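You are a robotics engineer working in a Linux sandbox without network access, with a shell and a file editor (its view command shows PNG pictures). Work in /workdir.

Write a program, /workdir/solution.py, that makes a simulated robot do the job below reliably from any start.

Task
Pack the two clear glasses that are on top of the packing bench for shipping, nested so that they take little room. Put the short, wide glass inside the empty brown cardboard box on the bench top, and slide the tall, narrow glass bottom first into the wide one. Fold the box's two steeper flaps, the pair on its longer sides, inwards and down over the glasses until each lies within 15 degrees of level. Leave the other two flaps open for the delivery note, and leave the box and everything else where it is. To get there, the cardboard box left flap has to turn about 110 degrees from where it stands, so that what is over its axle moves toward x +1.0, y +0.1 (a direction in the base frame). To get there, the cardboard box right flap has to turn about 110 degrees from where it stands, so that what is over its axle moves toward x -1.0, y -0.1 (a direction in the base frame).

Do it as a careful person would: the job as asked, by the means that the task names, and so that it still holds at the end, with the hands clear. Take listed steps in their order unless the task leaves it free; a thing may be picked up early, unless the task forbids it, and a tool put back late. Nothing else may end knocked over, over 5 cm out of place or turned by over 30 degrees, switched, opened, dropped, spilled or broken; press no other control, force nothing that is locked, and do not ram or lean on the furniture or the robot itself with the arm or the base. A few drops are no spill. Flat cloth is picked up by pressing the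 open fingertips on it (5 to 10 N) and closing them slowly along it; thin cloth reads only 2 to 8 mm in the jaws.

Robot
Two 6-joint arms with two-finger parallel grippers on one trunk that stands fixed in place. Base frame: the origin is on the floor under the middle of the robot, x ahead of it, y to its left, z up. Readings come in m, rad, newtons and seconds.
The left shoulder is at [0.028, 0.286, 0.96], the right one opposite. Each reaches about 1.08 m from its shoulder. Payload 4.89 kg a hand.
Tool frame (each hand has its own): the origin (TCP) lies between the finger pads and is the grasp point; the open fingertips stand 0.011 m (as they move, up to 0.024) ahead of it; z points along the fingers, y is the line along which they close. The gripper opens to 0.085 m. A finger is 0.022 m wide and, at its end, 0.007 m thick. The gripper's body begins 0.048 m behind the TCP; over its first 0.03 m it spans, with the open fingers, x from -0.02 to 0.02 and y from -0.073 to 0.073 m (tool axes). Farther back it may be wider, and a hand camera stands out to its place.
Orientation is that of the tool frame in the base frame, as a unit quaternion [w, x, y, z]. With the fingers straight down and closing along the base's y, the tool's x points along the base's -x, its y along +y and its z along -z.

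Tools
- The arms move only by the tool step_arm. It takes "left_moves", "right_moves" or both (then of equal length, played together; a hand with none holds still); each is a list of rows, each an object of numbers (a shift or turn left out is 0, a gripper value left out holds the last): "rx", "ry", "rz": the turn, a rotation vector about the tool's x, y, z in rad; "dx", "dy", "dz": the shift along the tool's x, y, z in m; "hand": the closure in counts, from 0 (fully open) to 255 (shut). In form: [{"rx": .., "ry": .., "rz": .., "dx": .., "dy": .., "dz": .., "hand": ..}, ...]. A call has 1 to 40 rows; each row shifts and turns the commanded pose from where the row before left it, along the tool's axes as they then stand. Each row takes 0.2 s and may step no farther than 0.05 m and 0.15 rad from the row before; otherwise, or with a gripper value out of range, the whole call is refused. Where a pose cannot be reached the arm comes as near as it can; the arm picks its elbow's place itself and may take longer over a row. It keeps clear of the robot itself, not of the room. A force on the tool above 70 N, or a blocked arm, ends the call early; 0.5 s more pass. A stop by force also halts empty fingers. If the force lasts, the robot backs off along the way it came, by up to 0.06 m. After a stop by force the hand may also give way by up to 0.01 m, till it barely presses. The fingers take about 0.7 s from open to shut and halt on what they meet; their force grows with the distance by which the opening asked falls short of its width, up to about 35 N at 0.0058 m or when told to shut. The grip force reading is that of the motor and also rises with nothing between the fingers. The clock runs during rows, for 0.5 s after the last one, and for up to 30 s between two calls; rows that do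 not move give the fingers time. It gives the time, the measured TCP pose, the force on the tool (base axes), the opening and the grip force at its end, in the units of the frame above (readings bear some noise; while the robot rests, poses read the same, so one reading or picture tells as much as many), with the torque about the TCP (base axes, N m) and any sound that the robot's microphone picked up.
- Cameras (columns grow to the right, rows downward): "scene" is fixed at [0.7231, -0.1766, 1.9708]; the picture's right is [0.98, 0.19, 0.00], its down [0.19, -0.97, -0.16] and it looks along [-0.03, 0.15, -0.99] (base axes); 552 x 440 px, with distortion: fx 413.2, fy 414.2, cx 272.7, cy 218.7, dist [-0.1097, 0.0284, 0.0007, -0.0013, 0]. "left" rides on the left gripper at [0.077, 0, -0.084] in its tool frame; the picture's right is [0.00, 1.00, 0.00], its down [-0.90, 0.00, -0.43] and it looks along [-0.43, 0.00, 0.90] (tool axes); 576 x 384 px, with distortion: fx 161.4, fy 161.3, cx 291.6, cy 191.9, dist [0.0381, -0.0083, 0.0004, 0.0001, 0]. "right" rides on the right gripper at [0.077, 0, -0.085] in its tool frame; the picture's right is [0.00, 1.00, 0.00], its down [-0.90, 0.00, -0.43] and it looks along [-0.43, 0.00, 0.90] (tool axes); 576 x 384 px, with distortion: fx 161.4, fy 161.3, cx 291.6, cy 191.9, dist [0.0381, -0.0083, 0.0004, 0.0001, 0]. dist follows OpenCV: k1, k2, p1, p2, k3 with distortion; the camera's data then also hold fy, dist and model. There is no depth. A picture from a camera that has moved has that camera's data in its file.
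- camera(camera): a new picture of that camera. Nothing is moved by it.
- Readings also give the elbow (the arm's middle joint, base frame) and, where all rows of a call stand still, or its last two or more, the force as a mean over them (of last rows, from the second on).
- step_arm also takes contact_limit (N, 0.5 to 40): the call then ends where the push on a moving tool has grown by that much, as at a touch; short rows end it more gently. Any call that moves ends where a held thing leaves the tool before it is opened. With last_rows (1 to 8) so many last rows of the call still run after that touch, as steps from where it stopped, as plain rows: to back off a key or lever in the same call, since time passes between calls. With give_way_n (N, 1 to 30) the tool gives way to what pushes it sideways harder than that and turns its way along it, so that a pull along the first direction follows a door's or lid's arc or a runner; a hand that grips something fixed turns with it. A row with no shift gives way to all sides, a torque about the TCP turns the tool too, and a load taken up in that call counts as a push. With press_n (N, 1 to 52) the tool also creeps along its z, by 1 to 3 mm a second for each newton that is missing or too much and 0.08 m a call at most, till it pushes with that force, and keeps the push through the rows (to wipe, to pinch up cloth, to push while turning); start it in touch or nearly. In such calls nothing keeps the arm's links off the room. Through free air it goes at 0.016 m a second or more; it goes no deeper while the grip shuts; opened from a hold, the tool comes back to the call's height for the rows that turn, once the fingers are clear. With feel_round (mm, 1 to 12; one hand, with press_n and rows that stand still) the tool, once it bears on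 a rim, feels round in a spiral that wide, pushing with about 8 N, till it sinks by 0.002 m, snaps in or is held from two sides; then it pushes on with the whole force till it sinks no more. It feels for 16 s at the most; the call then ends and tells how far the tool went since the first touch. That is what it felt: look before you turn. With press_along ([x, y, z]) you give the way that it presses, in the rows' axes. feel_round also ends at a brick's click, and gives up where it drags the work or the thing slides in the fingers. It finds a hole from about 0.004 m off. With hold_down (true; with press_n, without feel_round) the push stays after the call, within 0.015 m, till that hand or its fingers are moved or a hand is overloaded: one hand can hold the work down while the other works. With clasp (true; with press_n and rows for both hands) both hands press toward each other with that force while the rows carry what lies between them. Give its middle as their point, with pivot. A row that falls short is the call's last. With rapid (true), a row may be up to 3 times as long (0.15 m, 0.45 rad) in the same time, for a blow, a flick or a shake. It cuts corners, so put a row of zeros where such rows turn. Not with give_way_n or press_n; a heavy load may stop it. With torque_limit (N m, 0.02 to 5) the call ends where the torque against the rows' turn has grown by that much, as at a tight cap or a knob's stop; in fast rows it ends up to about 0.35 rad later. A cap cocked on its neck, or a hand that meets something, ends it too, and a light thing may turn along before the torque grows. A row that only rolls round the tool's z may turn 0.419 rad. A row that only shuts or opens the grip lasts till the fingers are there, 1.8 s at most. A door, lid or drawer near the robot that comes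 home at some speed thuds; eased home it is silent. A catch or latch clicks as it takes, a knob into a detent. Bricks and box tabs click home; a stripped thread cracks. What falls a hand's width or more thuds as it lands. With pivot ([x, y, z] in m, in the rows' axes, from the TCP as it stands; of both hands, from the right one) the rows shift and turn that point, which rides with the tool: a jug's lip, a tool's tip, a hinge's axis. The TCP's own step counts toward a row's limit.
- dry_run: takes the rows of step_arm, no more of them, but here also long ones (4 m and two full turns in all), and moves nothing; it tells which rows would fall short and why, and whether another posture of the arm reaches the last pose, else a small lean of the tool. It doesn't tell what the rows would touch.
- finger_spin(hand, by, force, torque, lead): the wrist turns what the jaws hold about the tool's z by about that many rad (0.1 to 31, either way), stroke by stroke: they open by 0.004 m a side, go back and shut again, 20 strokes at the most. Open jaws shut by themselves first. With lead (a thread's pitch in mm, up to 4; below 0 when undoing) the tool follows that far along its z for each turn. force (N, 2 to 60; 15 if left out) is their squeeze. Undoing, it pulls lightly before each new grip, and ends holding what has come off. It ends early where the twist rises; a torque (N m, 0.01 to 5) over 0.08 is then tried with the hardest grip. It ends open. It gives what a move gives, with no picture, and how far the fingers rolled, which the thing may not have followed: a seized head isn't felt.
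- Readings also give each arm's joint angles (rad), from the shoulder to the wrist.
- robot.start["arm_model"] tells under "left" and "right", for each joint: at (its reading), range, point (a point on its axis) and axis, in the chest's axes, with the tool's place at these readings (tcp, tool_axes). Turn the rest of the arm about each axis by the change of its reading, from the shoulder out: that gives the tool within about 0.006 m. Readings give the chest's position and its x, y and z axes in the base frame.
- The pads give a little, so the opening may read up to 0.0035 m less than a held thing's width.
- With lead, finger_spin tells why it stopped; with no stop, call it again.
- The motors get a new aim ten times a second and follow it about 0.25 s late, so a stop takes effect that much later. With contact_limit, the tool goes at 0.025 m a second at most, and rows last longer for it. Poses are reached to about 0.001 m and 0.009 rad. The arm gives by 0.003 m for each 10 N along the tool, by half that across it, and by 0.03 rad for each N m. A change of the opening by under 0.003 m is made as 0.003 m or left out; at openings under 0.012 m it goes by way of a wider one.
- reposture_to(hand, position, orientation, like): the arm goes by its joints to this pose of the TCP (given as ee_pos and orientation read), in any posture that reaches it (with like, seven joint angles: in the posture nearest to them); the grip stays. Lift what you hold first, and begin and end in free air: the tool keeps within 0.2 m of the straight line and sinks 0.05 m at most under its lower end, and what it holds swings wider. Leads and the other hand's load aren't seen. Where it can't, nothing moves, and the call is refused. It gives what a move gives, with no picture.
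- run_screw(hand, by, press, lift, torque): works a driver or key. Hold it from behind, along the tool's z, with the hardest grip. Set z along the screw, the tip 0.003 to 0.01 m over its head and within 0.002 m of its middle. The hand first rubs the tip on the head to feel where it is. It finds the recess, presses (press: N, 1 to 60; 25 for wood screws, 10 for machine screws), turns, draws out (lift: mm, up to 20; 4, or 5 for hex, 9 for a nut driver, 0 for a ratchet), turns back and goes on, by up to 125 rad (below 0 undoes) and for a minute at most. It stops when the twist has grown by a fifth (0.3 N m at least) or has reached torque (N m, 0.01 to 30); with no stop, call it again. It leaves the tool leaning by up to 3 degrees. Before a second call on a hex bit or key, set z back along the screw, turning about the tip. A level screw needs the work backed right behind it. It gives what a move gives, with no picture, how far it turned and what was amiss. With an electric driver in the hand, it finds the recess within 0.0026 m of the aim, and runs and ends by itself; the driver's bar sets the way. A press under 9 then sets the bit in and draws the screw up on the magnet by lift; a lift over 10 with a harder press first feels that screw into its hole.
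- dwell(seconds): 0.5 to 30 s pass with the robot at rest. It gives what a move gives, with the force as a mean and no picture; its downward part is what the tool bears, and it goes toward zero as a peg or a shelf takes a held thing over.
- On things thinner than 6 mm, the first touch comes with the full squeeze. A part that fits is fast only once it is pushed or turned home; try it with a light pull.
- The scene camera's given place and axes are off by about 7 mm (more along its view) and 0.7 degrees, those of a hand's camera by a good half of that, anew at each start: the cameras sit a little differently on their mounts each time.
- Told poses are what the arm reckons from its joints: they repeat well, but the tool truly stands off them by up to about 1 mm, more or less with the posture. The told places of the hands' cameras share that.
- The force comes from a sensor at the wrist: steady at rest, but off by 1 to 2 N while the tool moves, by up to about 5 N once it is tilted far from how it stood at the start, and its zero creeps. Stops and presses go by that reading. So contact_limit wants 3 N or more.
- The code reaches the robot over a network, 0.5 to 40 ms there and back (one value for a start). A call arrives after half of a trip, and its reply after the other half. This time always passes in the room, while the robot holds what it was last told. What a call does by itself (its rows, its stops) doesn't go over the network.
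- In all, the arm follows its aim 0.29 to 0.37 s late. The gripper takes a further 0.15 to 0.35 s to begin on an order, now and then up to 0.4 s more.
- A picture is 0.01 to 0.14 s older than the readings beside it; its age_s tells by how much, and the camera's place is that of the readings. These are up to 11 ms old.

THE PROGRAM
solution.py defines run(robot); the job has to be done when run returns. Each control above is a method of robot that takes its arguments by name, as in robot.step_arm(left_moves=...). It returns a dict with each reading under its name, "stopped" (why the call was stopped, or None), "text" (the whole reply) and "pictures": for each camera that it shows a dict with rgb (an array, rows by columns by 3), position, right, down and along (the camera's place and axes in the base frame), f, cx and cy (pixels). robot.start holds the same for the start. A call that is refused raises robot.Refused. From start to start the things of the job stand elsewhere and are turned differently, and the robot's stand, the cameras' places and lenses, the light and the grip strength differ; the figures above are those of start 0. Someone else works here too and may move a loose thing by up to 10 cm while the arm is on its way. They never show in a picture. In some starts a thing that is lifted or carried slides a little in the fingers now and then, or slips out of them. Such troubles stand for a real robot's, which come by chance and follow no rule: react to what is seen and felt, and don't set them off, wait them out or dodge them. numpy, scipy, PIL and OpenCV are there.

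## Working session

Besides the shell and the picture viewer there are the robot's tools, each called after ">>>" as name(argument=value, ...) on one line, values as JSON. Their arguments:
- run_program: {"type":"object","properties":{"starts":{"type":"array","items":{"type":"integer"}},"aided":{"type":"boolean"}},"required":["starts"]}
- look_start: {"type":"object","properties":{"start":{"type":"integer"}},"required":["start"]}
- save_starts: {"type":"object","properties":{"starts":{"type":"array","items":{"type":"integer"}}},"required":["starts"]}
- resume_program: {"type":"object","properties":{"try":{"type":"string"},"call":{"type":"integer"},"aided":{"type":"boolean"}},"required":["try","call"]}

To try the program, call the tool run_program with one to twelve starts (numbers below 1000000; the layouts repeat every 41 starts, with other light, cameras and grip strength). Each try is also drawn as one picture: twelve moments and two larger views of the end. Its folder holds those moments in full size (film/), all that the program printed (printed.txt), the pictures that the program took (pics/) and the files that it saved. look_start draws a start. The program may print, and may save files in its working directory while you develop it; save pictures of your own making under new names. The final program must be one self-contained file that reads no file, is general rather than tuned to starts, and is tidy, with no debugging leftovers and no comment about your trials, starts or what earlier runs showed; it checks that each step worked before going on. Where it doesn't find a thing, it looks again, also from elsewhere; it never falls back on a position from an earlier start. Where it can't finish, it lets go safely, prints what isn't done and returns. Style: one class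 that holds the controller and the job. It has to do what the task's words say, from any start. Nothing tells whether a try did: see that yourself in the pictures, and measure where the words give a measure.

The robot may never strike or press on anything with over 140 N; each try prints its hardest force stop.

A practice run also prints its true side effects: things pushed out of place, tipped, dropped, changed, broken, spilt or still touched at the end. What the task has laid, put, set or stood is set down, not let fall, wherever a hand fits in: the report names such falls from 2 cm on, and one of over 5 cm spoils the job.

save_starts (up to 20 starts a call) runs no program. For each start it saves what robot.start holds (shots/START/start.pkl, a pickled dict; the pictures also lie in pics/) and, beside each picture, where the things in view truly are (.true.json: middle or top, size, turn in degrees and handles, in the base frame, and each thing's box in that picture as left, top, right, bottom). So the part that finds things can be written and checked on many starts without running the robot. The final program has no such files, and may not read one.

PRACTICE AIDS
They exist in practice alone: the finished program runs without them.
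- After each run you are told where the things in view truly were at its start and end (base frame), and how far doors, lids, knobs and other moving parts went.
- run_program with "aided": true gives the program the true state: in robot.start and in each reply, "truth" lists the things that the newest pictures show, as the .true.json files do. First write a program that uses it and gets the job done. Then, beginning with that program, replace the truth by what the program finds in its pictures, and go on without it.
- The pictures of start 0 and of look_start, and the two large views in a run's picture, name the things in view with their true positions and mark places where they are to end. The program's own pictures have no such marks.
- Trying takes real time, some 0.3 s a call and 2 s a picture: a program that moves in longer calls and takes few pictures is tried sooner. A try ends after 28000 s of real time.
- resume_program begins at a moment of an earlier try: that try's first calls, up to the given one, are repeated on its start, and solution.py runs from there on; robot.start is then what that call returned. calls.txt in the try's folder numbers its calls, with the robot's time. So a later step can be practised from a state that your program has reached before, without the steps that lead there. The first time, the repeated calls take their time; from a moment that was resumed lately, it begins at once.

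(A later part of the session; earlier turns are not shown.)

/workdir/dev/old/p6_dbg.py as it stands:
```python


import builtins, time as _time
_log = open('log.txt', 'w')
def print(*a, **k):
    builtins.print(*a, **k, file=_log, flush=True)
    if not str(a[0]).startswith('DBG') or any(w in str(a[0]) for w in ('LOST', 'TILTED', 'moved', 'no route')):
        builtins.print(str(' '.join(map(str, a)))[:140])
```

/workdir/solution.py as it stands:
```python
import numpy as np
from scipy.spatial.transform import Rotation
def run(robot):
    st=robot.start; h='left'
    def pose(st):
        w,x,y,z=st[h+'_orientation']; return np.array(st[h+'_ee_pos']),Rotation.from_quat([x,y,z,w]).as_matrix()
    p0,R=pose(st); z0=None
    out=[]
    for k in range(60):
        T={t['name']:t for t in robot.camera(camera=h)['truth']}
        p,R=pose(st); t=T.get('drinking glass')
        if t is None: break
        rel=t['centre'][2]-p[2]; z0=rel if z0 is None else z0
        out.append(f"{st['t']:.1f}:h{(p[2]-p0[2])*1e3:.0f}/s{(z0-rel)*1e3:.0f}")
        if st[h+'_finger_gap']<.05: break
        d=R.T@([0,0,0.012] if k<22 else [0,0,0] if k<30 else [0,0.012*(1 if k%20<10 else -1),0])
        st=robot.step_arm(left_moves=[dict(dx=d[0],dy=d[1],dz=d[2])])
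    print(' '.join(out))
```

```bash
cd /workdir/dev; cat mk.sh; wc -l p*.py; cat p1_head.py
```

```text
cd /workdir/dev; cat p1_head.py p2_kin.py p3_move.py p4_see.py p5_job.py p6_dbg.py > ../solution.py; python3 -m pyflakes ../solution.py 2>/dev/null; python3 -c "compile(open('/workdir/solution.py').read(),'s','exec')"
  104 p1_head.py
  367 p2_kin.py
  100 p3_move.py
  413 p4_see.py
   59 p4_stub.py
  174 p5_job.py
   20 p6_dbg.py
   22 pf.py
 1259 total
"""Pack two glasses, nested, into the cardboard box and fold its two steep flaps."""

from collections import namedtuple

import cv2
import numpy as np
from scipy import ndimage
from scipy.spatial.transform import Rotation

UP = np.array([0.0, 0.0, 1.0])
HANDS = ("right", "left")

# The right arm (the left one is its mirror image); lengths in m, joints in rad.
ARM_BASE = np.array([0.06, -0.42, 0.96])
UPPER_ARM, FOREARM, WRIST_OFFSET, WRIST_LINK, TOOL_LENGTH = 0.425, 0.392, 0.134, 0.1, 0.242
MIRROR = {"right": np.array([1.0, 1.0, 1.0]), "left": np.array([1.0, -1.0, 1.0])}
JOINT_LOW = np.array([-1.3, -1.0, 0.0, 0.0, 0.3, -3.05])
JOINT_HIGH = np.array([1.3, 1.9, 2.6, 4.2, 2.84, 3.05])
PARKED = np.array([-0.85, -0.35, 1.6, 1.25, 1.57, 0.0])
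OPEN, SHUT, OPEN_GAP = 0, 255, 0.085
TOUCH = 4  # the force in N that counts as a touch
PAD_BALLS = 14

# A hand's camera in tool axes, as designed, and a picture with its camera's pose and lens.
CAMERA_PLACE = np.array([0.077, 0.0, -0.085])
CAMERA_AXES = Rotation.from_rotvec([-0.3488, -0.3493, 1.5425]).as_matrix()
View = namedtuple("View", "camera position axes lens shade edges lines")
# The least scores of an outline: where the thing is expected, and where it may be anywhere.
BOX_SEEN, GLASS_SEEN, GLASS_FOUND = 0.45, 0.4, 0.5
# Where to look from: the hand, its x and y from the box, and its camera's heading.
VANTAGES = (("right", -0.13, -0.2, 0.9), ("right", -0.1, -0.45, 0.3), ("right", -0.08, -0.03, 0.4),
            ("left", -0.08, 0.03, -0.4), ("left", -0.13, 0.2, -0.9), ("left", -0.1, 0.4, -0.3))
VANTAGE_HEIGHT, VANTAGE_TILT = 1.2, 0.65

# The room.
BENCH_TOP, CLUTTER_TOP, WALL_X = 0.82, 0.93, 1.2
BENCH_MIDDLE, BENCH_SPAN = np.array([0.85, 0.0, BENCH_TOP]), (0.28, 0.58)
SHELF_CORNER = (0.97, 1.40)  # x and z of its lower front edge
BENCH_TOOLS_CORNER = (0.93, 0.42, 1.07)  # they stand beyond this x and y, up to this z

# The box: u runs across the hinges of the steep flaps, v along them.
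HALF_U, HALF_V, BOX_TOP, BOX_FLOOR = 0.102, 0.122, 0.993, 0.826
FLAP_LENGTH, FLAP_HALF_WIDTH = 0.122, 0.116
STEEP, SHALLOW, FOLDED, FOLDED_ENOUGH = np.radians([25.0, 60.0, -87.0, -77.0])
SIDES = (-1, 1)

# The heel is the radius and height of the ring that shows round a glass's thick bottom.
Glass = namedtuple("Glass", "name radius rim height heel pad_depth")
WIDE = Glass("short wide glass", 0.0395, 0.0384, 0.092, (0.034, 0.007), 0.015)
TALL = Glass("tall narrow glass", 0.0320, 0.0299, 0.118, (0.031, 0.014), 0.013)
GLASSES = (WIDE, TALL)
NESTED_RISE = 0.012

# How a glass sits in the hand: the fingers' tilt when it is upright, and its foot in tool axes.
Grip = namedtuple("Grip", "glass tilt foot")
TILTS = np.radians(np.arange(-10, 56, 5))
HEADINGS = np.radians(np.arange(-180, 180, 7.5))
HOVER = 0.048
AMPLE, ROOMY, TIGHT = 0.024, 0.016, 0.003


def unit(vectors):
    return vectors / np.linalg.norm(vectors, axis=-1, keepdims=True)


def dot(a, b):
    return (a * b).sum(-1)


def vec(*parts):
    return np.stack(np.broadcast_arrays(*parts), -1)


def turned(rotations, vectors):
    return np.einsum("...ij,...j->...i", rotations, vectors)


def beyond(*excesses):
    """Distance to a block, from how far a point lies outside it along each axis."""
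    return np.sqrt(sum(np.maximum(excess, 0) ** 2 for excess in excesses))


def grid(*axes):
    return np.stack(np.meshgrid(*axes, indexing="ij"), -1).reshape(-1, len(axes))


class GlassPacker:
    """Controller and job: sees the bench, plans both arms round the box, and packs it."""

    def __init__(self, robot):
        self.robot = robot
        self.state = robot.start
        self.random = np.random.default_rng(0)
        self.aim = {hand: self.measured_pose(hand) for hand in HANDS}
        self.mount = {hand: CAMERA_PLACE for hand in HANDS}
        self.pad_edges = {hand: [] for hand in HANDS}
        self.scene_shift = np.zeros(3)
        self.box = None
        self.flaps = {side: STEEP for side in SIDES}
        self.spots = None
        self.feet = {}
        self.measured = set()
        self.held = self.held_pose = None
```

```bash
cd /workdir/dev; cat p2_kin.py
```

```text
    # ---------------------------------------------------------------- kinematics

    @staticmethod
    def tool_axes(heading, tilt):
        """Fingers down, closing level, tilted towards the heading, where the camera sits."""
        x = vec(np.cos(tilt) * np.cos(heading), np.cos(tilt) * np.sin(heading), np.sin(tilt))
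        z = vec(np.sin(tilt) * np.cos(heading), np.sin(tilt) * np.sin(heading), -np.cos(tilt))
        return np.stack([x, np.cross(z, x), z], -1)

    @staticmethod
    def inverse(hand, position, axes):
        """Joint angles for tool poses, and the reach that is left over."""
        mirror = MIRROR[hand]
        x, z = axes[..., 0] * mirror, axes[..., 2] * mirror
        wrist = position * mirror - TOOL_LENGTH * z - ARM_BASE
        offset = np.minimum(WRIST_OFFSET / np.hypot(wrist[..., 0], wrist[..., 1]), 1)
        pan = np.arctan2(wrist[..., 1], wrist[..., 0]) - np.arcsin(offset)
        ahead, aside = vec(np.cos(pan), np.sin(pan), 0), vec(-np.sin(pan), np.cos(pan), 0)
        link = unit(np.cross(z, aside))
        end = wrist - WRIST_LINK * link
        out, up = dot(end, ahead), end[..., 2]
        span = np.hypot(out, up)
        bend = (span ** 2 - UPPER_ARM ** 2 - FOREARM ** 2) / (2 * UPPER_ARM * FOREARM)
        elbow = np.arccos(np.clip(bend, -1, 1))
        lift = np.arctan2(out, up) - np.arctan2(FOREARM * np.sin(elbow),
                                                UPPER_ARM + FOREARM * np.cos(elbow))
        pitch = lift + elbow + np.arctan2(link[..., 2], dot(link, ahead))
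        swing = np.arccos(np.clip(dot(z, aside), -1, 1))
        roll = np.arctan2(dot(x, np.cross(link, z)), -dot(x, link))
        return vec(pan, lift, elbow, pitch, swing, roll), UPPER_ARM + FOREARM - span

    @staticmethod
    def forward(hand, joints):
        """Tool position and axes, and points along the forearm and the wrist."""
        pan = joints[..., 0]
        lift, elbow, pitch, swing, roll = (joints[..., k, None] for k in range(1, 6))
        ahead, aside = vec(np.cos(pan), np.sin(pan), 0), vec(-np.sin(pan), np.cos(pan), 0)
        knee = ARM_BASE + 0.007 * aside + UPPER_ARM * (np.sin(lift) * ahead + np.cos(lift) * UP)
        end = knee + FOREARM * (np.sin(lift + elbow) * ahead + np.cos(lift + elbow) * UP)
        corner = end + (WRIST_OFFSET - 0.007) * aside
        link = np.cos(lift + elbow - pitch) * ahead - np.sin(lift + elbow - pitch) * UP
        z = np.cos(swing) * aside + np.sin(swing) * np.cross(aside, link)
        x = np.sin(roll) * np.cross(link, z) - np.cos(roll) * link
        position = corner + WRIST_LINK * link + TOOL_LENGTH * z
        points = ([knee + (end - knee) * share for share in (0.4, 0.55, 0.7, 0.8, 0.9)]
                  + [end + aside * step for step in (-0.018, 0.015, 0.05, 0.085)]
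                  + [corner + link * step for step in (-0.018, 0.015, 0.045, 0.075)])
        mirror = MIRROR[hand]
        x, z = x * mirror, z * mirror
        return position * mirror, np.stack([x, np.cross(z, x), z], -1), np.stack(points, -2) * mirror

    @staticmethod
    def fingertip(gap):
        """How far the fingertips stand ahead of the TCP at this opening."""
        return np.sqrt(0.057 ** 2 - (gap / 2 - 0.0057) ** 2) - 0.0325

    @staticmethod
    def upright(tilt):
        """The way up, in the axes of a tool that is tilted this far."""
        return np.array([np.sin(tilt), 0, -np.cos(tilt)])

    def grip_at(self, glass, tilt):
        """The grip that takes a glass just under its rim with the middle of the pads."""
        pad = np.array([0, 0, self.fingertip(2 * glass.radius) - 0.017])
        return Grip(glass, tilt, pad - (glass.height - glass.pad_depth) * self.upright(tilt))

    def grip_pose(self, grip, foot, heading):
        """The tool pose at which a gripped glass stands upright on this point."""
        axes = self.tool_axes(heading, grip.tilt)
        return foot - turned(axes, grip.foot), axes

    # ---------------------------------------------------------------- clearance

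    def tool_balls(self, gap, grip=None):
        """Balls (x, y, z, radius in tool axes) that fill the hand and its load, pads first."""
        y, tip, shut = gap / 2, self.fingertip(gap), 1 - gap / OPEN_GAP
        if gap == 0:
            balls = [(x, 0, tip - back, 0.0078) for x in (-0.004, 0.004)
                     for back in np.linspace(0.007, 0.034, PAD_BALLS // 2)]
        else:
            balls = [(x, side * (y + 0.004), tip - back, 0.007) for side in SIDES
                     for x in (-0.005, 0.005) for back in (0.006, 0.019)]
        for side in SIDES:
            balls += [(0, side * (y + 0.007), tip - 0.036, 0.012),
                      (0, side * (y + 0.015), tip - 0.05, 0.017),
                      (0, side * (y / 2 + 0.041 - 0.002 * shut), -0.062 + 0.018 * shut, 0.013),
                      (0, side * (0.058 - 0.006 * shut), -0.084 + 0.021 * shut, 0.014),
                      (0, side * (y / 2 + 0.01), tip / 2 - 0.06, 0.021),
                      (0, side * 0.026, -0.085, 0.024)]
        balls += [(0, 0, -0.09, 0.033), (0.08, -0.008, -0.096, 0.025), (0.08, 0.008, -0.096, 0.025),
                  (0.052, 0, -0.115, 0.018)]
        balls += [(0, 0, z, 0.04) for z in (-0.12, -0.15, -0.18, -0.21, -0.24, -0.262)]
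        if grip is not None:
            radius, height = grip.glass.radius, grip.glass.height
            up, across = self.upright(grip.tilt), self.upright(grip.tilt + np.pi / 2)
            balls += [(*(grip.foot + up * rise), radius)
                      for rise in np.linspace(radius, height - radius / 2, 4)]
            for angle in np.arange(10) * np.pi / 5:
                out = (radius - 0.009) * (np.cos(angle) * across + [0, np.sin(angle), 0])
                balls.append((*(grip.foot + out + 0.008 * up), 0.009))
        return np.array(balls)

    def arm_balls(self, hand, joints, balls):
        """Centres and radii of the balls of hand, wrist and forearm at these joint angles."""
        position, axes, points = self.forward(hand, joints)
        tool = position[..., None, :] + balls[:, :3] @ np.swapaxes(axes, -1, -2)
        radii = np.r_[balls[:, 3], np.full(points.shape[-2], 0.041)]
        return np.concatenate([tool, points], -2).astype(np.float32), radii.astype(np.float32)

    @staticmethod
    def box_axes(box):
        yaw = box[..., 2]
        return vec(np.cos(yaw), np.sin(yaw), 0), vec(-np.sin(yaw), np.cos(yaw), 0)

    def box_coordinates(self, points):
        x, y = points[..., 0] - float(self.box[0]), points[..., 1] - float(self.box[1])
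        cos, sin = float(np.cos(self.box[2])), float(np.sin(self.box[2]))
        return x * cos + y * sin, y * cos - x * sin, points[..., 2] - BOX_TOP

    @staticmethod
    def board_distance(out, along, rise, angle, length, half_width):
        """Distance to a board that leans outward by an angle from a hinge at the origin."""
        sin, cos = np.sin(angle, dtype=np.float32), np.cos(angle, dtype=np.float32)
        return beyond(np.abs(out * sin + rise * cos - length / 2) - length / 2,
                      np.abs(along) - half_width, np.abs(out * cos - rise * sin) - 0.002)

    def flap_distance(self, points, side, angle):
        u, v, rise = self.box_coordinates(points)
        return self.board_distance(side * u - HALF_U, v, rise, angle, FLAP_LENGTH, HALF_V)

    def room_distance(self, points, ignore=()):
        """Distance from points to the box, the standing glasses and the room."""
        x, y, z = points[..., 0], points[..., 1], points[..., 2]
        tools_x, tools_y, tools_z = BENCH_TOOLS_CORNER
        distances = [WALL_X - x, beyond(SHELF_CORNER[0] - x, SHELF_CORNER[1] - z),
                     beyond(tools_x - x, tools_y - y, z - tools_z)]
        if self.box is None:
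            distances.append(beyond(BENCH_MIDDLE[0] - BENCH_SPAN[0] - x, z - BOX_TOP - FLAP_LENGTH))
        else:
            u, v, rise = self.box_coordinates(points)
            out_u, out_v, wall = np.abs(u) - HALF_U, np.abs(v) - HALF_V, BOX_TOP - BENCH_TOP
            distances += [self.board_distance(out_u, v, rise, np.pi, wall, HALF_V),
                          self.board_distance(out_v, u, rise, np.pi, wall, HALF_U),
                          self.board_distance(out_v, u, rise - 0.004, SHALLOW, FLAP_LENGTH, HALF_U)]
            distances += [self.flap_distance(points, side, angle)
                          for side, angle in self.flaps.items() if side not in ignore]
        for glass, foot in self.feet.items():
            if glass not in ignore:
                foot_x, foot_y, foot_z = map(float, foot)
                distances.append(beyond(np.hypot(x - foot_x, y - foot_y) - glass.radius,
                                        z - foot_z - glass.height))
        return np.minimum.reduce(distances)

    @staticmethod
    def joint_margin(joints, spare=np.inf):
        """Room to the joints' limits and to the end of the reach, scaled to weigh as metres."""
        room = np.minimum(joints - JOINT_LOW, JOINT_HIGH - joints).min(-1)
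        return np.minimum(0.25 * (room - 0.03), 3 * (spare - 0.002))

    def clearance(self, hand, joints, balls, ignore=()):
        centres, radii = self.arm_balls(hand, joints, balls)
        return (self.room_distance(centres, ignore) - radii).min(-1)

    # ---------------------------------------------------------------- planning

    def search(self, cost, seeds, spread, rounds=12, count=200, keep=10, shrink=0.75):
        """Minimise a vectorised cost by varying the best candidates ever more finely."""
        pool, costs = seeds, cost(seeds)
        for step in range(rounds):
            best = np.argsort(costs)[:keep]
            pool, costs = pool[best], costs[best]
            noise = self.random.standard_normal((count, pool.shape[1]))
            noise *= self.random.uniform(0.2, 1, (count, 1)) * spread * shrink ** step
            trials = pool[self.random.integers(len(pool), size=count)] + noise
            pool, costs = np.vstack([pool, trials]), np.r_[costs, cost(trials)]
        return pool[costs.argmin()], costs.min()

    def stances(self, hand, grips, feet, rise=HOVER):
        """For each foot point and grip: the best margin of a vertical stroke, and its heading."""
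        margins = np.empty((len(feet), len(grips), len(HEADINGS)))
        for index, grip in enumerate(grips):
            position, axes = self.grip_pose(grip, feet[:, None], HEADINGS)
            ignore = (TALL, WIDE) if rise > HOVER else (grip.glass,)
            balls = self.tool_balls(OPEN_GAP, grip)
            margin = np.full(position.shape[:2], np.inf)
            for height in np.linspace(rise, 0, 3):
                joints, spare = self.inverse(hand, position + height * UP, axes)
                margin = np.minimum(margin, self.joint_margin(joints, spare))
                live = margin > 0
                margin[live] = np.minimum(margin[live],
                                          self.clearance(hand, joints[live], balls, ignore))
            margins[:, index] = self.capped(margin) - 0.004 * abs(grip.tilt - 0.25)
        return margins.max(-1), HEADINGS[margins.argmax(-1)]

    @staticmethod
    def capped(margin):
        return np.minimum(margin, AMPLE + 0.1 * (margin - AMPLE))

    def route(self, hand, goal, gap, effort=1):
        """Dense joint angles from the present aim to a goal and their clearances, or None."""
        start = self.inverse(hand, *self.aim[hand])[0]
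        balls = self.tool_balls(gap, self.held)
        ends, radii = self.arm_balls(hand, np.array([start, goal]), balls)
        end_low = (ends[..., 2] - radii).min(-1)
        end_place = self.forward(hand, np.array([start, goal]))[0][:, :2]

        def spread_out(vias, steps):
            vias = vias.reshape(len(vias), -1, 6)
            knots = np.concatenate([np.tile(start, (len(vias), 1, 1)), vias,
                                    np.tile(goal, (len(vias), 1, 1))], 1)
            at = np.linspace(0, knots.shape[1] - 1, steps * (knots.shape[1] - 1) + 1)
            weights = np.maximum(1 - np.abs(at[:, None] - np.arange(knots.shape[1])), 0)
            return weights @ knots

        def assess(paths):
            position, axes, _ = self.forward(hand, paths)
            centres, radii = self.arm_balls(hand, paths, balls)
            clear = (self.room_distance(centres) - radii).min(-1)
            away = np.linalg.norm(position[..., None, :2] - end_place, axis=-1)
            floor = np.minimum(CLUTTER_TOP, (end_low - 0.035 + away).min(-1))
            clear = np.minimum(clear, (centres[..., 2] - radii).min(-1) - floor)
            return np.minimum(clear, self.joint_margin(paths) + 0.01), position, axes

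        def cost(vias):
            paths = spread_out(vias, 10)
            clear, position, axes = assess(paths)
            strides = np.linalg.norm(np.diff(position, axis=1), axis=-1)
            worry = (np.maximum(0.045 - clear, 0) / 0.03) ** 4
            worry += 20 * np.maximum(0.2 - paths[..., 2], 0) / 0.2
            if self.held is not None:
                worry += 20 * np.maximum(0.93 - axes[..., 2, :] @ self.upright(self.held.tilt), 0)
            length = np.linalg.norm(np.diff(paths, axis=1), axis=-1).sum(-1)
            return (((strides + 0.004) * (worry[:, 1:] + worry[:, :-1])).sum(-1)
                    + 3 * (strides ** 2).sum(-1) + 0.03 * length)

        spread = np.tile([0.1, 0.12, 0.2, 0.2, 0.15, 0.3], 3)
        for attempt in range(3 * effort):
            count = 300 * (attempt + 1)
            shares = np.sort(self.random.uniform(-0.4, 1.4, (count, 3, 1)).clip(0, 1), 1)
            raised = self.random.uniform(0, 0.55, (count, 3, 1)) * [0, -1, 0, -0.6, 0, 0]
            drawn_in = self.random.uniform(0, 0.5, (count, 3, 1)) * [0, -0.5, 1, 0.5, 0, 0]
            seeds = (start + shares * (goal - start) + raised + drawn_in).reshape(count, -1)
            seeds[0] = np.linspace(start, goal, 5)[1:-1].ravel()
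            vias, _ = self.search(cost, seeds, spread, rounds=16 + 6 * attempt, count=110,
                                  keep=6, shrink=0.91)
            path = spread_out(vias[None], 60)[0]
            clear = assess(path[None])[0][0]
            wanted = min(clear[0] - 0.004, clear[-1] - 0.004, ROOMY if attempt == 0 else 2 * TIGHT)
            if clear.min() >= wanted:
                return path, clear
        return None

    def box_spots(self):
        """Foot points on the floor of the box, and how far each is from its middle."""
        u, v = grid(np.linspace(-0.048, 0.048, 13), np.linspace(-0.066, 0.066, 17)).T
        across, along = self.box_axes(self.box)
        feet = [*self.box[:2], BOX_FLOOR] + u[:, None] * across + v[:, None] * along
        return feet, np.hypot(u, v)

    def targets(self, hand, grips):
        """Where the gripped glass can be put in the box: feet, margins and headings."""
        if grips[0].glass is TALL:
            feet = self.feet[WIDE][None] + NESTED_RISE * UP
            return (feet, *self.stances(hand, grips, feet, self.nesting_rise()))
        feet, off_centre = self.box_spots()
        margins, headings = self.stances(hand, grips, feet)
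        live = margins.max(-1) > max(0, margins.max() - 0.015)
        nesting = np.zeros(len(feet))
        nesting[live] = self.stances(hand, [self.grip_at(TALL, tilt) for tilt in TILTS[2:10]],
                                     feet[live] + NESTED_RISE * UP, self.nesting_rise())[0].max(-1)
        margins = np.minimum(margins, nesting[:, None] + 0.003) - 0.03 * off_centre[:, None]
        return feet, margins, headings

    @staticmethod
    def nesting_rise():
        return WIDE.height - NESTED_RISE + 0.018

    def plan_transfer(self, glass):
        """Hand, grip and heading to take a glass with, and a spot to set it down on the way.

        The spot is None where one grip serves both to take the glass and to pack it.
        """
        grips = [self.grip_at(glass, tilt) for tilt in TILTS]
        picks, headings = np.swapaxes([self.stances(hand, grips, self.feet[glass][None])
                                       for hand in HANDS], 0, 1)[:, :, 0]
        puts = np.array([self.targets(hand, grips)[1].max(0) for hand in HANDS])
        values, relayed = np.minimum(picks, puts), None
        if values.max() < min(ROOMY, puts.max() - 0.004):
            spots = self.free_spots(glass)
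            stances = np.array([self.stances(hand, grips, spots)[0] for hand in HANDS])
            onward = np.minimum(stances, puts[:, None]).max((0, 2))
            way = np.linalg.norm(spots - self.feet[glass], axis=1)
            via = np.minimum(stances, onward[:, None]) - 0.005 * way[:, None]
            better = np.minimum(picks + 0.008, via.max(1)) + 0.1 * np.minimum(picks, AMPLE)
            if better.max() > values.max() + 0.006:
                values, relayed = better, spots[via.argmax(1)]
        best = np.unravel_index(values.argmax(), values.shape)
        print('DBG transfer', glass.name, HANDS[best[0]], 'tilt', np.degrees(TILTS[best[1]]).round(), 'value', values.max().round(4), 'pick', picks[best].round(4), 'relay', None if relayed is None else relayed[best])
        if min(values[best], picks[best]) < 0:
            raise RuntimeError(f"no hand has room to move the {glass.name}")
        return HANDS[best[0]], grips[best[1]], headings[best], None if relayed is None else relayed[best]

    def free_spots(self, glass):
        """The spots on the bench that are clear of the box and of the other glass."""
        room = self.room_distance(self.spots + 0.05 * UP, (glass,))
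        return self.spots[room > min(0.06, room.max() - 0.01)]

    def fold_poses(self, side, shapes, angles):
        """Tool poses that keep the shut fingers on a flap's outer face as it passes the angles.

        A shape holds three knots: the fingertip's place along and from the hinge, the
        fingers' lean towards x and y, and the camera's heading.
        """
        at = 2 * (angles[0] - angles) / (angles[0] - angles[-1])
        weights = np.maximum(1 - np.abs(at[:, None] - np.arange(3)), 0)
        along, reach, lean_x, lean_y, heading = np.moveaxis(weights @ shapes.reshape(-1, 3, 5), -1, 0)
        lean = Rotation.from_rotvec(vec(lean_y, -lean_x, 0).reshape(-1, 3)).as_matrix()
        axes = lean.reshape(*along.shape, 3, 3) @ self.tool_axes(heading, 0.0)
        across, hinge = self.box_axes(self.box)
        sin, cos = np.sin(angles)[:, None], np.cos(angles)[:, None]
        radial, normal = side * sin * across + cos * UP, side * cos * across - sin * UP
        tip = np.array([0, 0, self.fingertip(0) - 0.007])
        pads = self.tool_balls(0)[:PAD_BALLS]
        offsets = (pads[:, :3] - tip) @ np.swapaxes(axes, -1, -2)
        off_edge = beyond(reach[..., None] + dot(offsets, radial[:, None]) - FLAP_LENGTH,
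                          np.abs(along[..., None] + offsets @ hinge) - FLAP_HALF_WIDTH)
        stand_off = np.sqrt(np.maximum(pads[:, 3] ** 2 - off_edge ** 2, 0)) - dot(offsets, normal[:, None])
        stand_off = np.where(off_edge < pads[:, 3], stand_off, 0).max(-1) + 0.002
        contact = ([*self.box[:2], BOX_TOP] + side * HALF_U * across + along[..., None] * hinge
                   + reach[..., None] * radial + stand_off[..., None] * normal)
        inset = np.minimum.reduce([FLAP_LENGTH - reach, FLAP_HALF_WIDTH - np.abs(along), reach - 0.05])
        return contact - turned(axes, tip), axes, inset, dot(axes[..., 2], normal)

    def plan_fold(self, hand, side):
        """The best stroke of this hand for folding a flap: its margin, positions and axes."""
        first = self.flaps[side] + np.radians(8)
        angles = np.linspace(first, FOLDED, 13)
        balls = self.tool_balls(0)
        folded = [-side] if self.flaps[-side] < FOLDED_ENOUGH else []
        allowance = np.where(np.arange(len(balls) + 13) < PAD_BALLS + 12, 0.014, 0.004)

        def margins(shapes):
            position, axes, inset, hooking = self.fold_poses(side, shapes, angles)
            joints, spare = self.inverse(hand, position, axes)
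            centres, radii = self.arm_balls(hand, joints, balls)
            own = np.minimum.reduce([self.flap_distance(centres, side, angles[:, None])]
                                    + [self.flap_distance(centres, other, FOLDED) for other in folded])
            own += allowance - radii
            jump = np.abs(np.diff(joints, axis=1, prepend=joints[:, :1])).max(-1)
            return np.minimum.reduce([(self.room_distance(centres, (side, *folded)) - radii).min(-1),
                                      own[..., PAD_BALLS:].min(-1), inset, 0.06 * (0.9 - hooking),
                                      self.joint_margin(joints, spare), 0.1 * (0.6 - jump)])

        def cost(shapes):
            margin = self.capped(margins(shapes))
            turning = np.abs(np.diff(shapes.reshape(-1, 3, 5)[..., 2:], axis=1)).sum((1, 2))
            leaning = np.abs(shapes.reshape(-1, 3, 5)[..., 2:4]).mean((1, 2))
            return -margin.min(-1) - 0.3 * margin.mean(-1) + 0.0005 * turning + 0.001 * leaning

        knots = self.random.uniform([-0.11, 0.08, -0.3, -0.9, -np.pi], [0.11, 0.11, 1.0, 0.9, np.pi],
                                    (1500, 5))
        seeds = np.tile(knots, 3) * np.r_[np.ones(5), 0.8, 1, 0.8, 0.8, 1, 0.6, 0.9, 0.7, 0.6, 1]
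        shape, _ = self.search(cost, seeds, np.tile([0.02, 0.008, 0.15, 0.15, 0.3], 3),
                               rounds=30, count=150, keep=12, shrink=0.93)
        position, axes, _, _ = self.fold_poses(side, shape[None], np.linspace(first, FOLDED, 39))
        return margins(shape[None]).min(), position[0], axes[0]
```

```bash
cd /workdir/dev; cat p3_move.py p5_job.py p6_dbg.py
```

```text
    # ---------------------------------------------------------------- motion

    def measured_pose(self, hand):
        w, x, y, z = self.state[hand + "_orientation"]
        return np.array(self.state[hand + "_ee_pos"]), Rotation.from_quat([x, y, z, w]).as_matrix()

    def gap(self, hand):
        gap = self.state[hand + "_finger_gap"]
        return 0 if gap < 0.005 else min(gap, OPEN_GAP)

    def send(self, hand, poses, **options):
        """Step through the poses, one row each; False if the robot stopped on the way."""
        for first in range(0, len(poses), 40):
            position, axes = self.aim[hand]
            rows = []
            for next_position, next_axes in poses[first:first + 40]:
                step = (*(next_position - position) @ axes,
                        *Rotation.from_matrix(axes.T @ next_axes).as_rotvec())
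                rows.append(dict(zip(("dx", "dy", "dz", "rx", "ry", "rz"), map(float, step))))
                position, axes = next_position, next_axes
            self.state = self.robot.step_arm(**{hand + "_moves": rows}, **options)
            read_position, read_axes = self.measured_pose(hand)
            shift, turn = read_position - position, Rotation.from_matrix(axes.T @ read_axes).as_rotvec()
            astray = np.linalg.norm(shift) > 0.005 or np.linalg.norm(turn) > 0.03
            print('DBG   send', hand, len(rows), 't', self.state['t'], (shift * 1e3).round(1), (turn * 1e3).round(1), self.state[hand + '_ft_force'], self.state[hand + '_finger_gap'], (self.state['stopped'] or '')[:110], [l for l in self.state['text'].split('\n') if 'sound' in l or 'heard' in l or 'short' in l])
            # Readings are noisy, so the aim only leans towards them unless the arm fell behind.
            position = position + shift * (1 if astray or self.state["stopped"] else 0.3)
            turn *= 1 if np.linalg.norm(turn) > 0.012 else 0.2
            self.aim[hand] = position, axes @ Rotation.from_rotvec(turn).as_matrix()
            if astray or self.state["stopped"]:
                return False
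        return True

    def slide(self, hand, goal, step=0.01, **options):
        """Move the tool along a straight line without turning it, and come to rest."""
        position, axes = self.aim[hand]
        points = np.linspace(position, goal, int(np.linalg.norm(goal - position) / step) + 2)
        return self.send(hand, [(point, axes) for point in (*points[1:], goal)], **options)

    def rise(self, hand, height):
        """Lift the tool straight up, as far as the arm reaches and has room."""
        position, axes = self.aim[hand]
        goals = position + np.linspace(0, height, 12)[:, None] * UP
        joints, spare = self.inverse(hand, goals, axes)
        clear = self.clearance(hand, joints, self.tool_balls(self.gap(hand), self.held), GLASSES)
        free = np.cumprod((spare > 0.002) & (clear > min(clear[0] - 0.004, 0)))
        return self.slide(hand, goals[max(free.sum() - 1, 0)])

    def follow(self, hand, path, clear):
        """Follow dense joint angles, the more slowly the nearer things are, and come to rest."""
        positions, axes, _ = self.forward(hand, path)
        pace = np.clip(0.6 * clear[1:], 0.01, 0.03 if self.held else 0.04)
        turns = Rotation.from_matrix(np.swapaxes(axes[:-1], 1, 2) @ axes[1:]).magnitude()
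        rows = np.r_[0, np.cumsum(np.maximum.reduce(
            [np.linalg.norm(np.diff(positions, axis=0), axis=1) / pace, turns / 0.11,
             np.abs(np.diff(path, axis=0)).max(1) / 0.12]) + 1e-9)]
        marks = np.r_[np.linspace(0, rows[-1], int(rows[-1]) + 2)[1:], rows[-1]]
        joints = vec(*(np.interp(marks, rows, angles) for angles in path.T))
        return self.send(hand, list(zip(*self.forward(hand, joints)[:2])))

    def travel(self, hand, goal, look_before=None):
        """Go to joint angles round all obstacles; False if that didn't come off.

        With look_before, pause that far from the goal and go on only if nothing has moved.
        """
        found = self.route(hand, goal, self.gap(hand))
        if found is None:
            print('DBG no route')
            return False
        path, clear = found
        print('DBG  route', hand, 'clear', (clear[[0, clear.argmin(), -1]] * 1e3).round(1))
        if look_before is not None:
            positions = self.forward(hand, path)[0]
            far = np.flatnonzero(np.linalg.norm(positions - positions[-1], axis=1) > look_before)
            pause = far[-1] if len(far) else 0
            if pause > 0 and not self.follow(hand, path[:pause + 1], clear[:pause + 1]):
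                return False
            if self.glance(hand):
                return False
            path, clear = path[pause:], clear[pause:]
        return self.follow(hand, path, clear)

    def set_fingers(self, hand, closure):
        self.state = self.robot.step_arm(**{hand + "_moves": [{"hand": closure}]})

    def is_parked(self, hand):
        return np.abs(self.inverse(hand, *self.aim[hand])[0] - PARKED)[:5].max() < 0.05

    def park(self, hand):
        """Swing an arm out to its side, clear of the other arm and of the scene camera's view."""
        for _ in range(4):
            if self.is_parked(hand):
                return
            roll = self.inverse(hand, *self.aim[hand])[0][5]
            self.travel(hand, np.r_[PARKED[:5], np.clip(roll, -2.6, 2.6)])
        raise RuntimeError(f"the {hand} arm finds no way back to its side")

    def make_way(self, hand):
        self.park(HANDS[hand == HANDS[0]])

    # ---------------------------------------------------------------- the job

    def holds(self, hand, glass):
        return abs(self.state[hand + "_finger_gap"] - 2 * glass.radius) < 0.006

    def is_nested(self):
        """Whether the tall glass stands in the wide one, and that in the box."""
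        return (len(self.feet) == len(GLASSES) and self.in_box(self.feet[WIDE])
                and np.linalg.norm((self.feet[TALL] - self.feet[WIDE])[:2]) < 0.014)

    def is_packed(self, glass):
        """Whether a close look found the glass in its place; the wide one must admit the tall."""
        if glass not in self.measured or not self.in_box(self.feet[glass]):
            return False
        if glass is TALL or self.is_nested():
            return self.is_nested()
        grips = [self.grip_at(TALL, tilt) for tilt in TILTS]
        return any(self.targets(hand, grips)[1].max() > TIGHT for hand in HANDS)

    def approach(self, hand, grip, heading):
        """Bring the open hand over a standing glass and measure it; False if it isn't there."""
        self.make_way(hand)
        position, axes = self.grip_pose(grip, self.feet[grip.glass], heading)
        return (self.travel(hand, self.inverse(hand, position + HOVER * UP, axes)[0], 0.11)
                and self.measure(hand, grip.glass))

    def take(self, hand, grip, heading):
        """Grip the glass under the hand and lift it a little; False if it wasn't gripped."""
        position, axes = self.grip_pose(grip, self.feet[grip.glass], heading)
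        if (self.send(hand, [(position + HOVER * UP, axes)] * 2)
                and self.slide(hand, position, 0.005, contact_limit=TOUCH)):
            self.set_fingers(hand, SHUT)
            if self.holds(hand, grip.glass):
                self.held, self.held_pose = grip, None
                self.forget(grip.glass)
                self.held_pose = self.fit_held(self.look(hand))
            else:
                self.set_fingers(hand, OPEN)
        self.rise(hand, HOVER)
        return self.held is not None

    def destination(self, hand, spot):
        """Foot point and heading for the held glass: in the box, or on the bench near a spot."""
        glass = self.held.glass
        if spot is None and (glass is WIDE or WIDE in self.feet and self.in_box(self.feet[WIDE])):
            feet, margins, headings = self.targets(hand, [self.held])
            if margins.max() > 0:
                print('DBG  destination', margins.max().round(4), np.round(self.box_coordinates(feet[margins.argmax()]), 3))
                return feet[margins.argmax()], headings[margins.argmax(), 0]
        spots = self.free_spots(glass)
        margins, headings = self.stances(hand, [self.held], spots)
        way = np.linalg.norm(spots - (self.aim[hand][0] if spot is None else spot), axis=1)
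        best = (np.minimum(margins[:, 0], ROOMY) - 0.03 * way).argmax()
        print('DBG  relay spot', spots[best], margins[best].round(4))
        return spots[best], headings[best, 0]

    def lower(self, hand, position):
        """Feel the way down to a tool position; True if the load comes to rest about there."""
        above = self.aim[hand][0]
        if self.slide(hand, position + 0.015 * UP, 0.005, contact_limit=TOUCH):
            self.slide(hand, position - 0.018 * UP, 0.002, contact_limit=TOUCH)
        height = self.aim[hand][0][2] - position[2]
        print('DBG  touch at', height)
        if -0.008 < height < 0.016:
            return True
        print('DBG LOST touch', height)
        self.slide(hand, above)
        return False

    def release(self, hand, foot):
        """Let go of the glass, which stands on this point, and see that it stays there."""
        glass, self.held = self.held.glass, None
        self.feet[glass] = foot
        self.set_fingers(hand, OPEN)
        self.rise(hand, HOVER)
        self.measure(hand, glass)

    def note_slip(self, hand):
        """The glass has slipped out: get clear of it and look for it under the hand."""
        position, axes = self.aim[hand]
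        glass, below, self.held = self.held.glass, position + axes @ self.held.foot, None
        print('DBG LOST', glass.name, below)
        self.feet[glass] = self.standing(glass, below)
        self.rise(hand, 0.03)
        self.set_fingers(hand, OPEN)
        self.measure(hand, glass)

    def put(self, hand, spot):
        """Carry the held glass into the box, or to a spot on the bench, and set it down.

        If it won't go into the box, it is set on the bench, to be taken afresh.
        """
        glass, misses = self.held.glass, 0
        for attempt in range(14):
            if not self.holds(hand, glass):
                return self.note_slip(hand)
            if spot is None and (misses > 1 or attempt > 8):
                spot = self.aim[hand][0]
                self.measured.clear()
            foot, heading = self.destination(hand, spot)
            position, axes = self.grip_pose(self.held, foot, heading)
            if not self.in_box(foot):
                rise, pause = HOVER, 0.1
            else:
                rise, pause = (HOVER, 0.22) if glass is WIDE else (self.nesting_rise(), 0.16)
            if (not self.travel(hand, self.inverse(hand, position + rise * UP, axes)[0], pause)
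                    or self.glance(hand)):
                continue
            if self.lower(hand, position) and self.holds(hand, glass):
                return self.release(hand, foot)
            misses += 1
        self.slide(hand, self.aim[hand][0] - 0.4 * UP, 0.005, contact_limit=TOUCH)
        self.release(hand, self.standing(glass, self.aim[hand][0]))
        raise RuntimeError(f"the {glass.name} found no place and was set down where it was")

    def pack(self):
        """Put the wide glass into the box and the tall one into the wide one."""
        for _ in range(20):
            if len(self.feet) < len(GLASSES):
                self.locate_glasses()
            glass = next((each for each in GLASSES if not self.is_packed(each)), None)
            if glass is None:
                return
            hand, grip, heading, spot = self.plan_transfer(glass)
            if (self.approach(hand, grip, heading) and not self.is_packed(glass)
                    and self.take(hand, grip, heading)):
                self.put(hand, spot)
        raise RuntimeError("the glasses couldn't be brought to their places")

    def fold(self, side):
        """Push a steep flap in and down with the shut fingers until it is seen to lie level."""
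        for _ in range(6):
            plans = {hand: self.plan_fold(hand, side) for hand in HANDS}
            hand = max(HANDS, key=lambda each: min(plans[each][0], 0.02) - 0.002 * self.is_parked(each))
            margin, positions, axes = plans[hand]
            print('DBG fold', side, hand, {h: round(p[0], 4) for h, p in plans.items()})
            stroke = self.inverse(hand, positions, axes)[0]
            self.make_way(hand)
            if self.gap(hand) > 0:
                self.set_fingers(hand, SHUT)
            if margin < -TIGHT or not self.travel(hand, stroke[0], 0.1):
                continue
            self.follow(hand, stroke, np.zeros(len(stroke)))
            self.flaps[side] = FOLDED
            self.rise(hand, 0.05)
            views = self.look(hand), self.look("scene")
            self.track_box(*views)
            self.flaps[side] = self.flap_angle(side, views)
            print('DBG flaps', {k: np.degrees(v).round(1) for k, v in self.flaps.items()})
            if self.flaps[side] < FOLDED_ENOUGH:
                return
        raise RuntimeError("a steep flap doesn't come to lie level")

    def run(self):
        steps = ["packing the glasses", "folding the near flap", "folding the far flap",
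                 "moving the hands clear"]
        try:
            for hand in HANDS:
                self.view(hand, self.state["pictures"][hand])
            self.locate_box()
            self.pack()
            steps.pop(0)
            for side in sorted(SIDES, key=lambda each: each * np.cos(self.box[2])):
                self.fold(side)
                steps.pop(0)
            for hand in HANDS:
                self.park(hand)
            print("Done: the glasses are nested in the box and both steep flaps lie level.")
        except (RuntimeError, self.robot.Refused) as trouble:
            print(f"Stopped because {trouble}. Not done: {', '.join(steps)}.")


def run(robot):
    GlassPacker(robot).run()


import builtins, pickle as _pickle
_log = open('log.txt', 'w')
def print(*a, **k):
    builtins.print(*a, **k, file=_log, flush=True)
    if not str(a[0]).startswith('DBG') or any(w in str(a[0]) for w in ('LOST', 'slid', 'moved', 'no route')):
        builtins.print(str(' '.join(map(str, a)))[:140])
def _look(self, camera):
    import sys
    reply = self.robot.camera(camera=camera)
    self.count = getattr(self, 'count', 0) + 1
    pic = dict(reply['pictures'][camera]); pic['rgb'] = cv2.imencode('.png', pic['rgb'])[1]
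    tag = sys._getframe(1).f_code.co_name + '<' + sys._getframe(2).f_code.co_name
    _pickle.dump(dict(name=camera, pic=pic, truth=reply.get('truth'), state={k: v for k, v in self.state.items() if k != 'pictures'}, aim=self.aim,
                     held=None if self.held is None else (self.held.glass.name, self.held.tilt, self.held.foot), tag=tag,
                     est=dict(box=self.box, flaps=self.flaps, feet={g.name: f for g, f in self.feet.items()}, mount=self.mount, shift=self.scene_shift)), open(f'snap{self.count:03d}_{camera}.pkl', 'wb'))
    print('DBG   look', self.count, camera, tag)
    return self.view(camera, reply['pictures'][camera])
GlassPacker.look = _look
```

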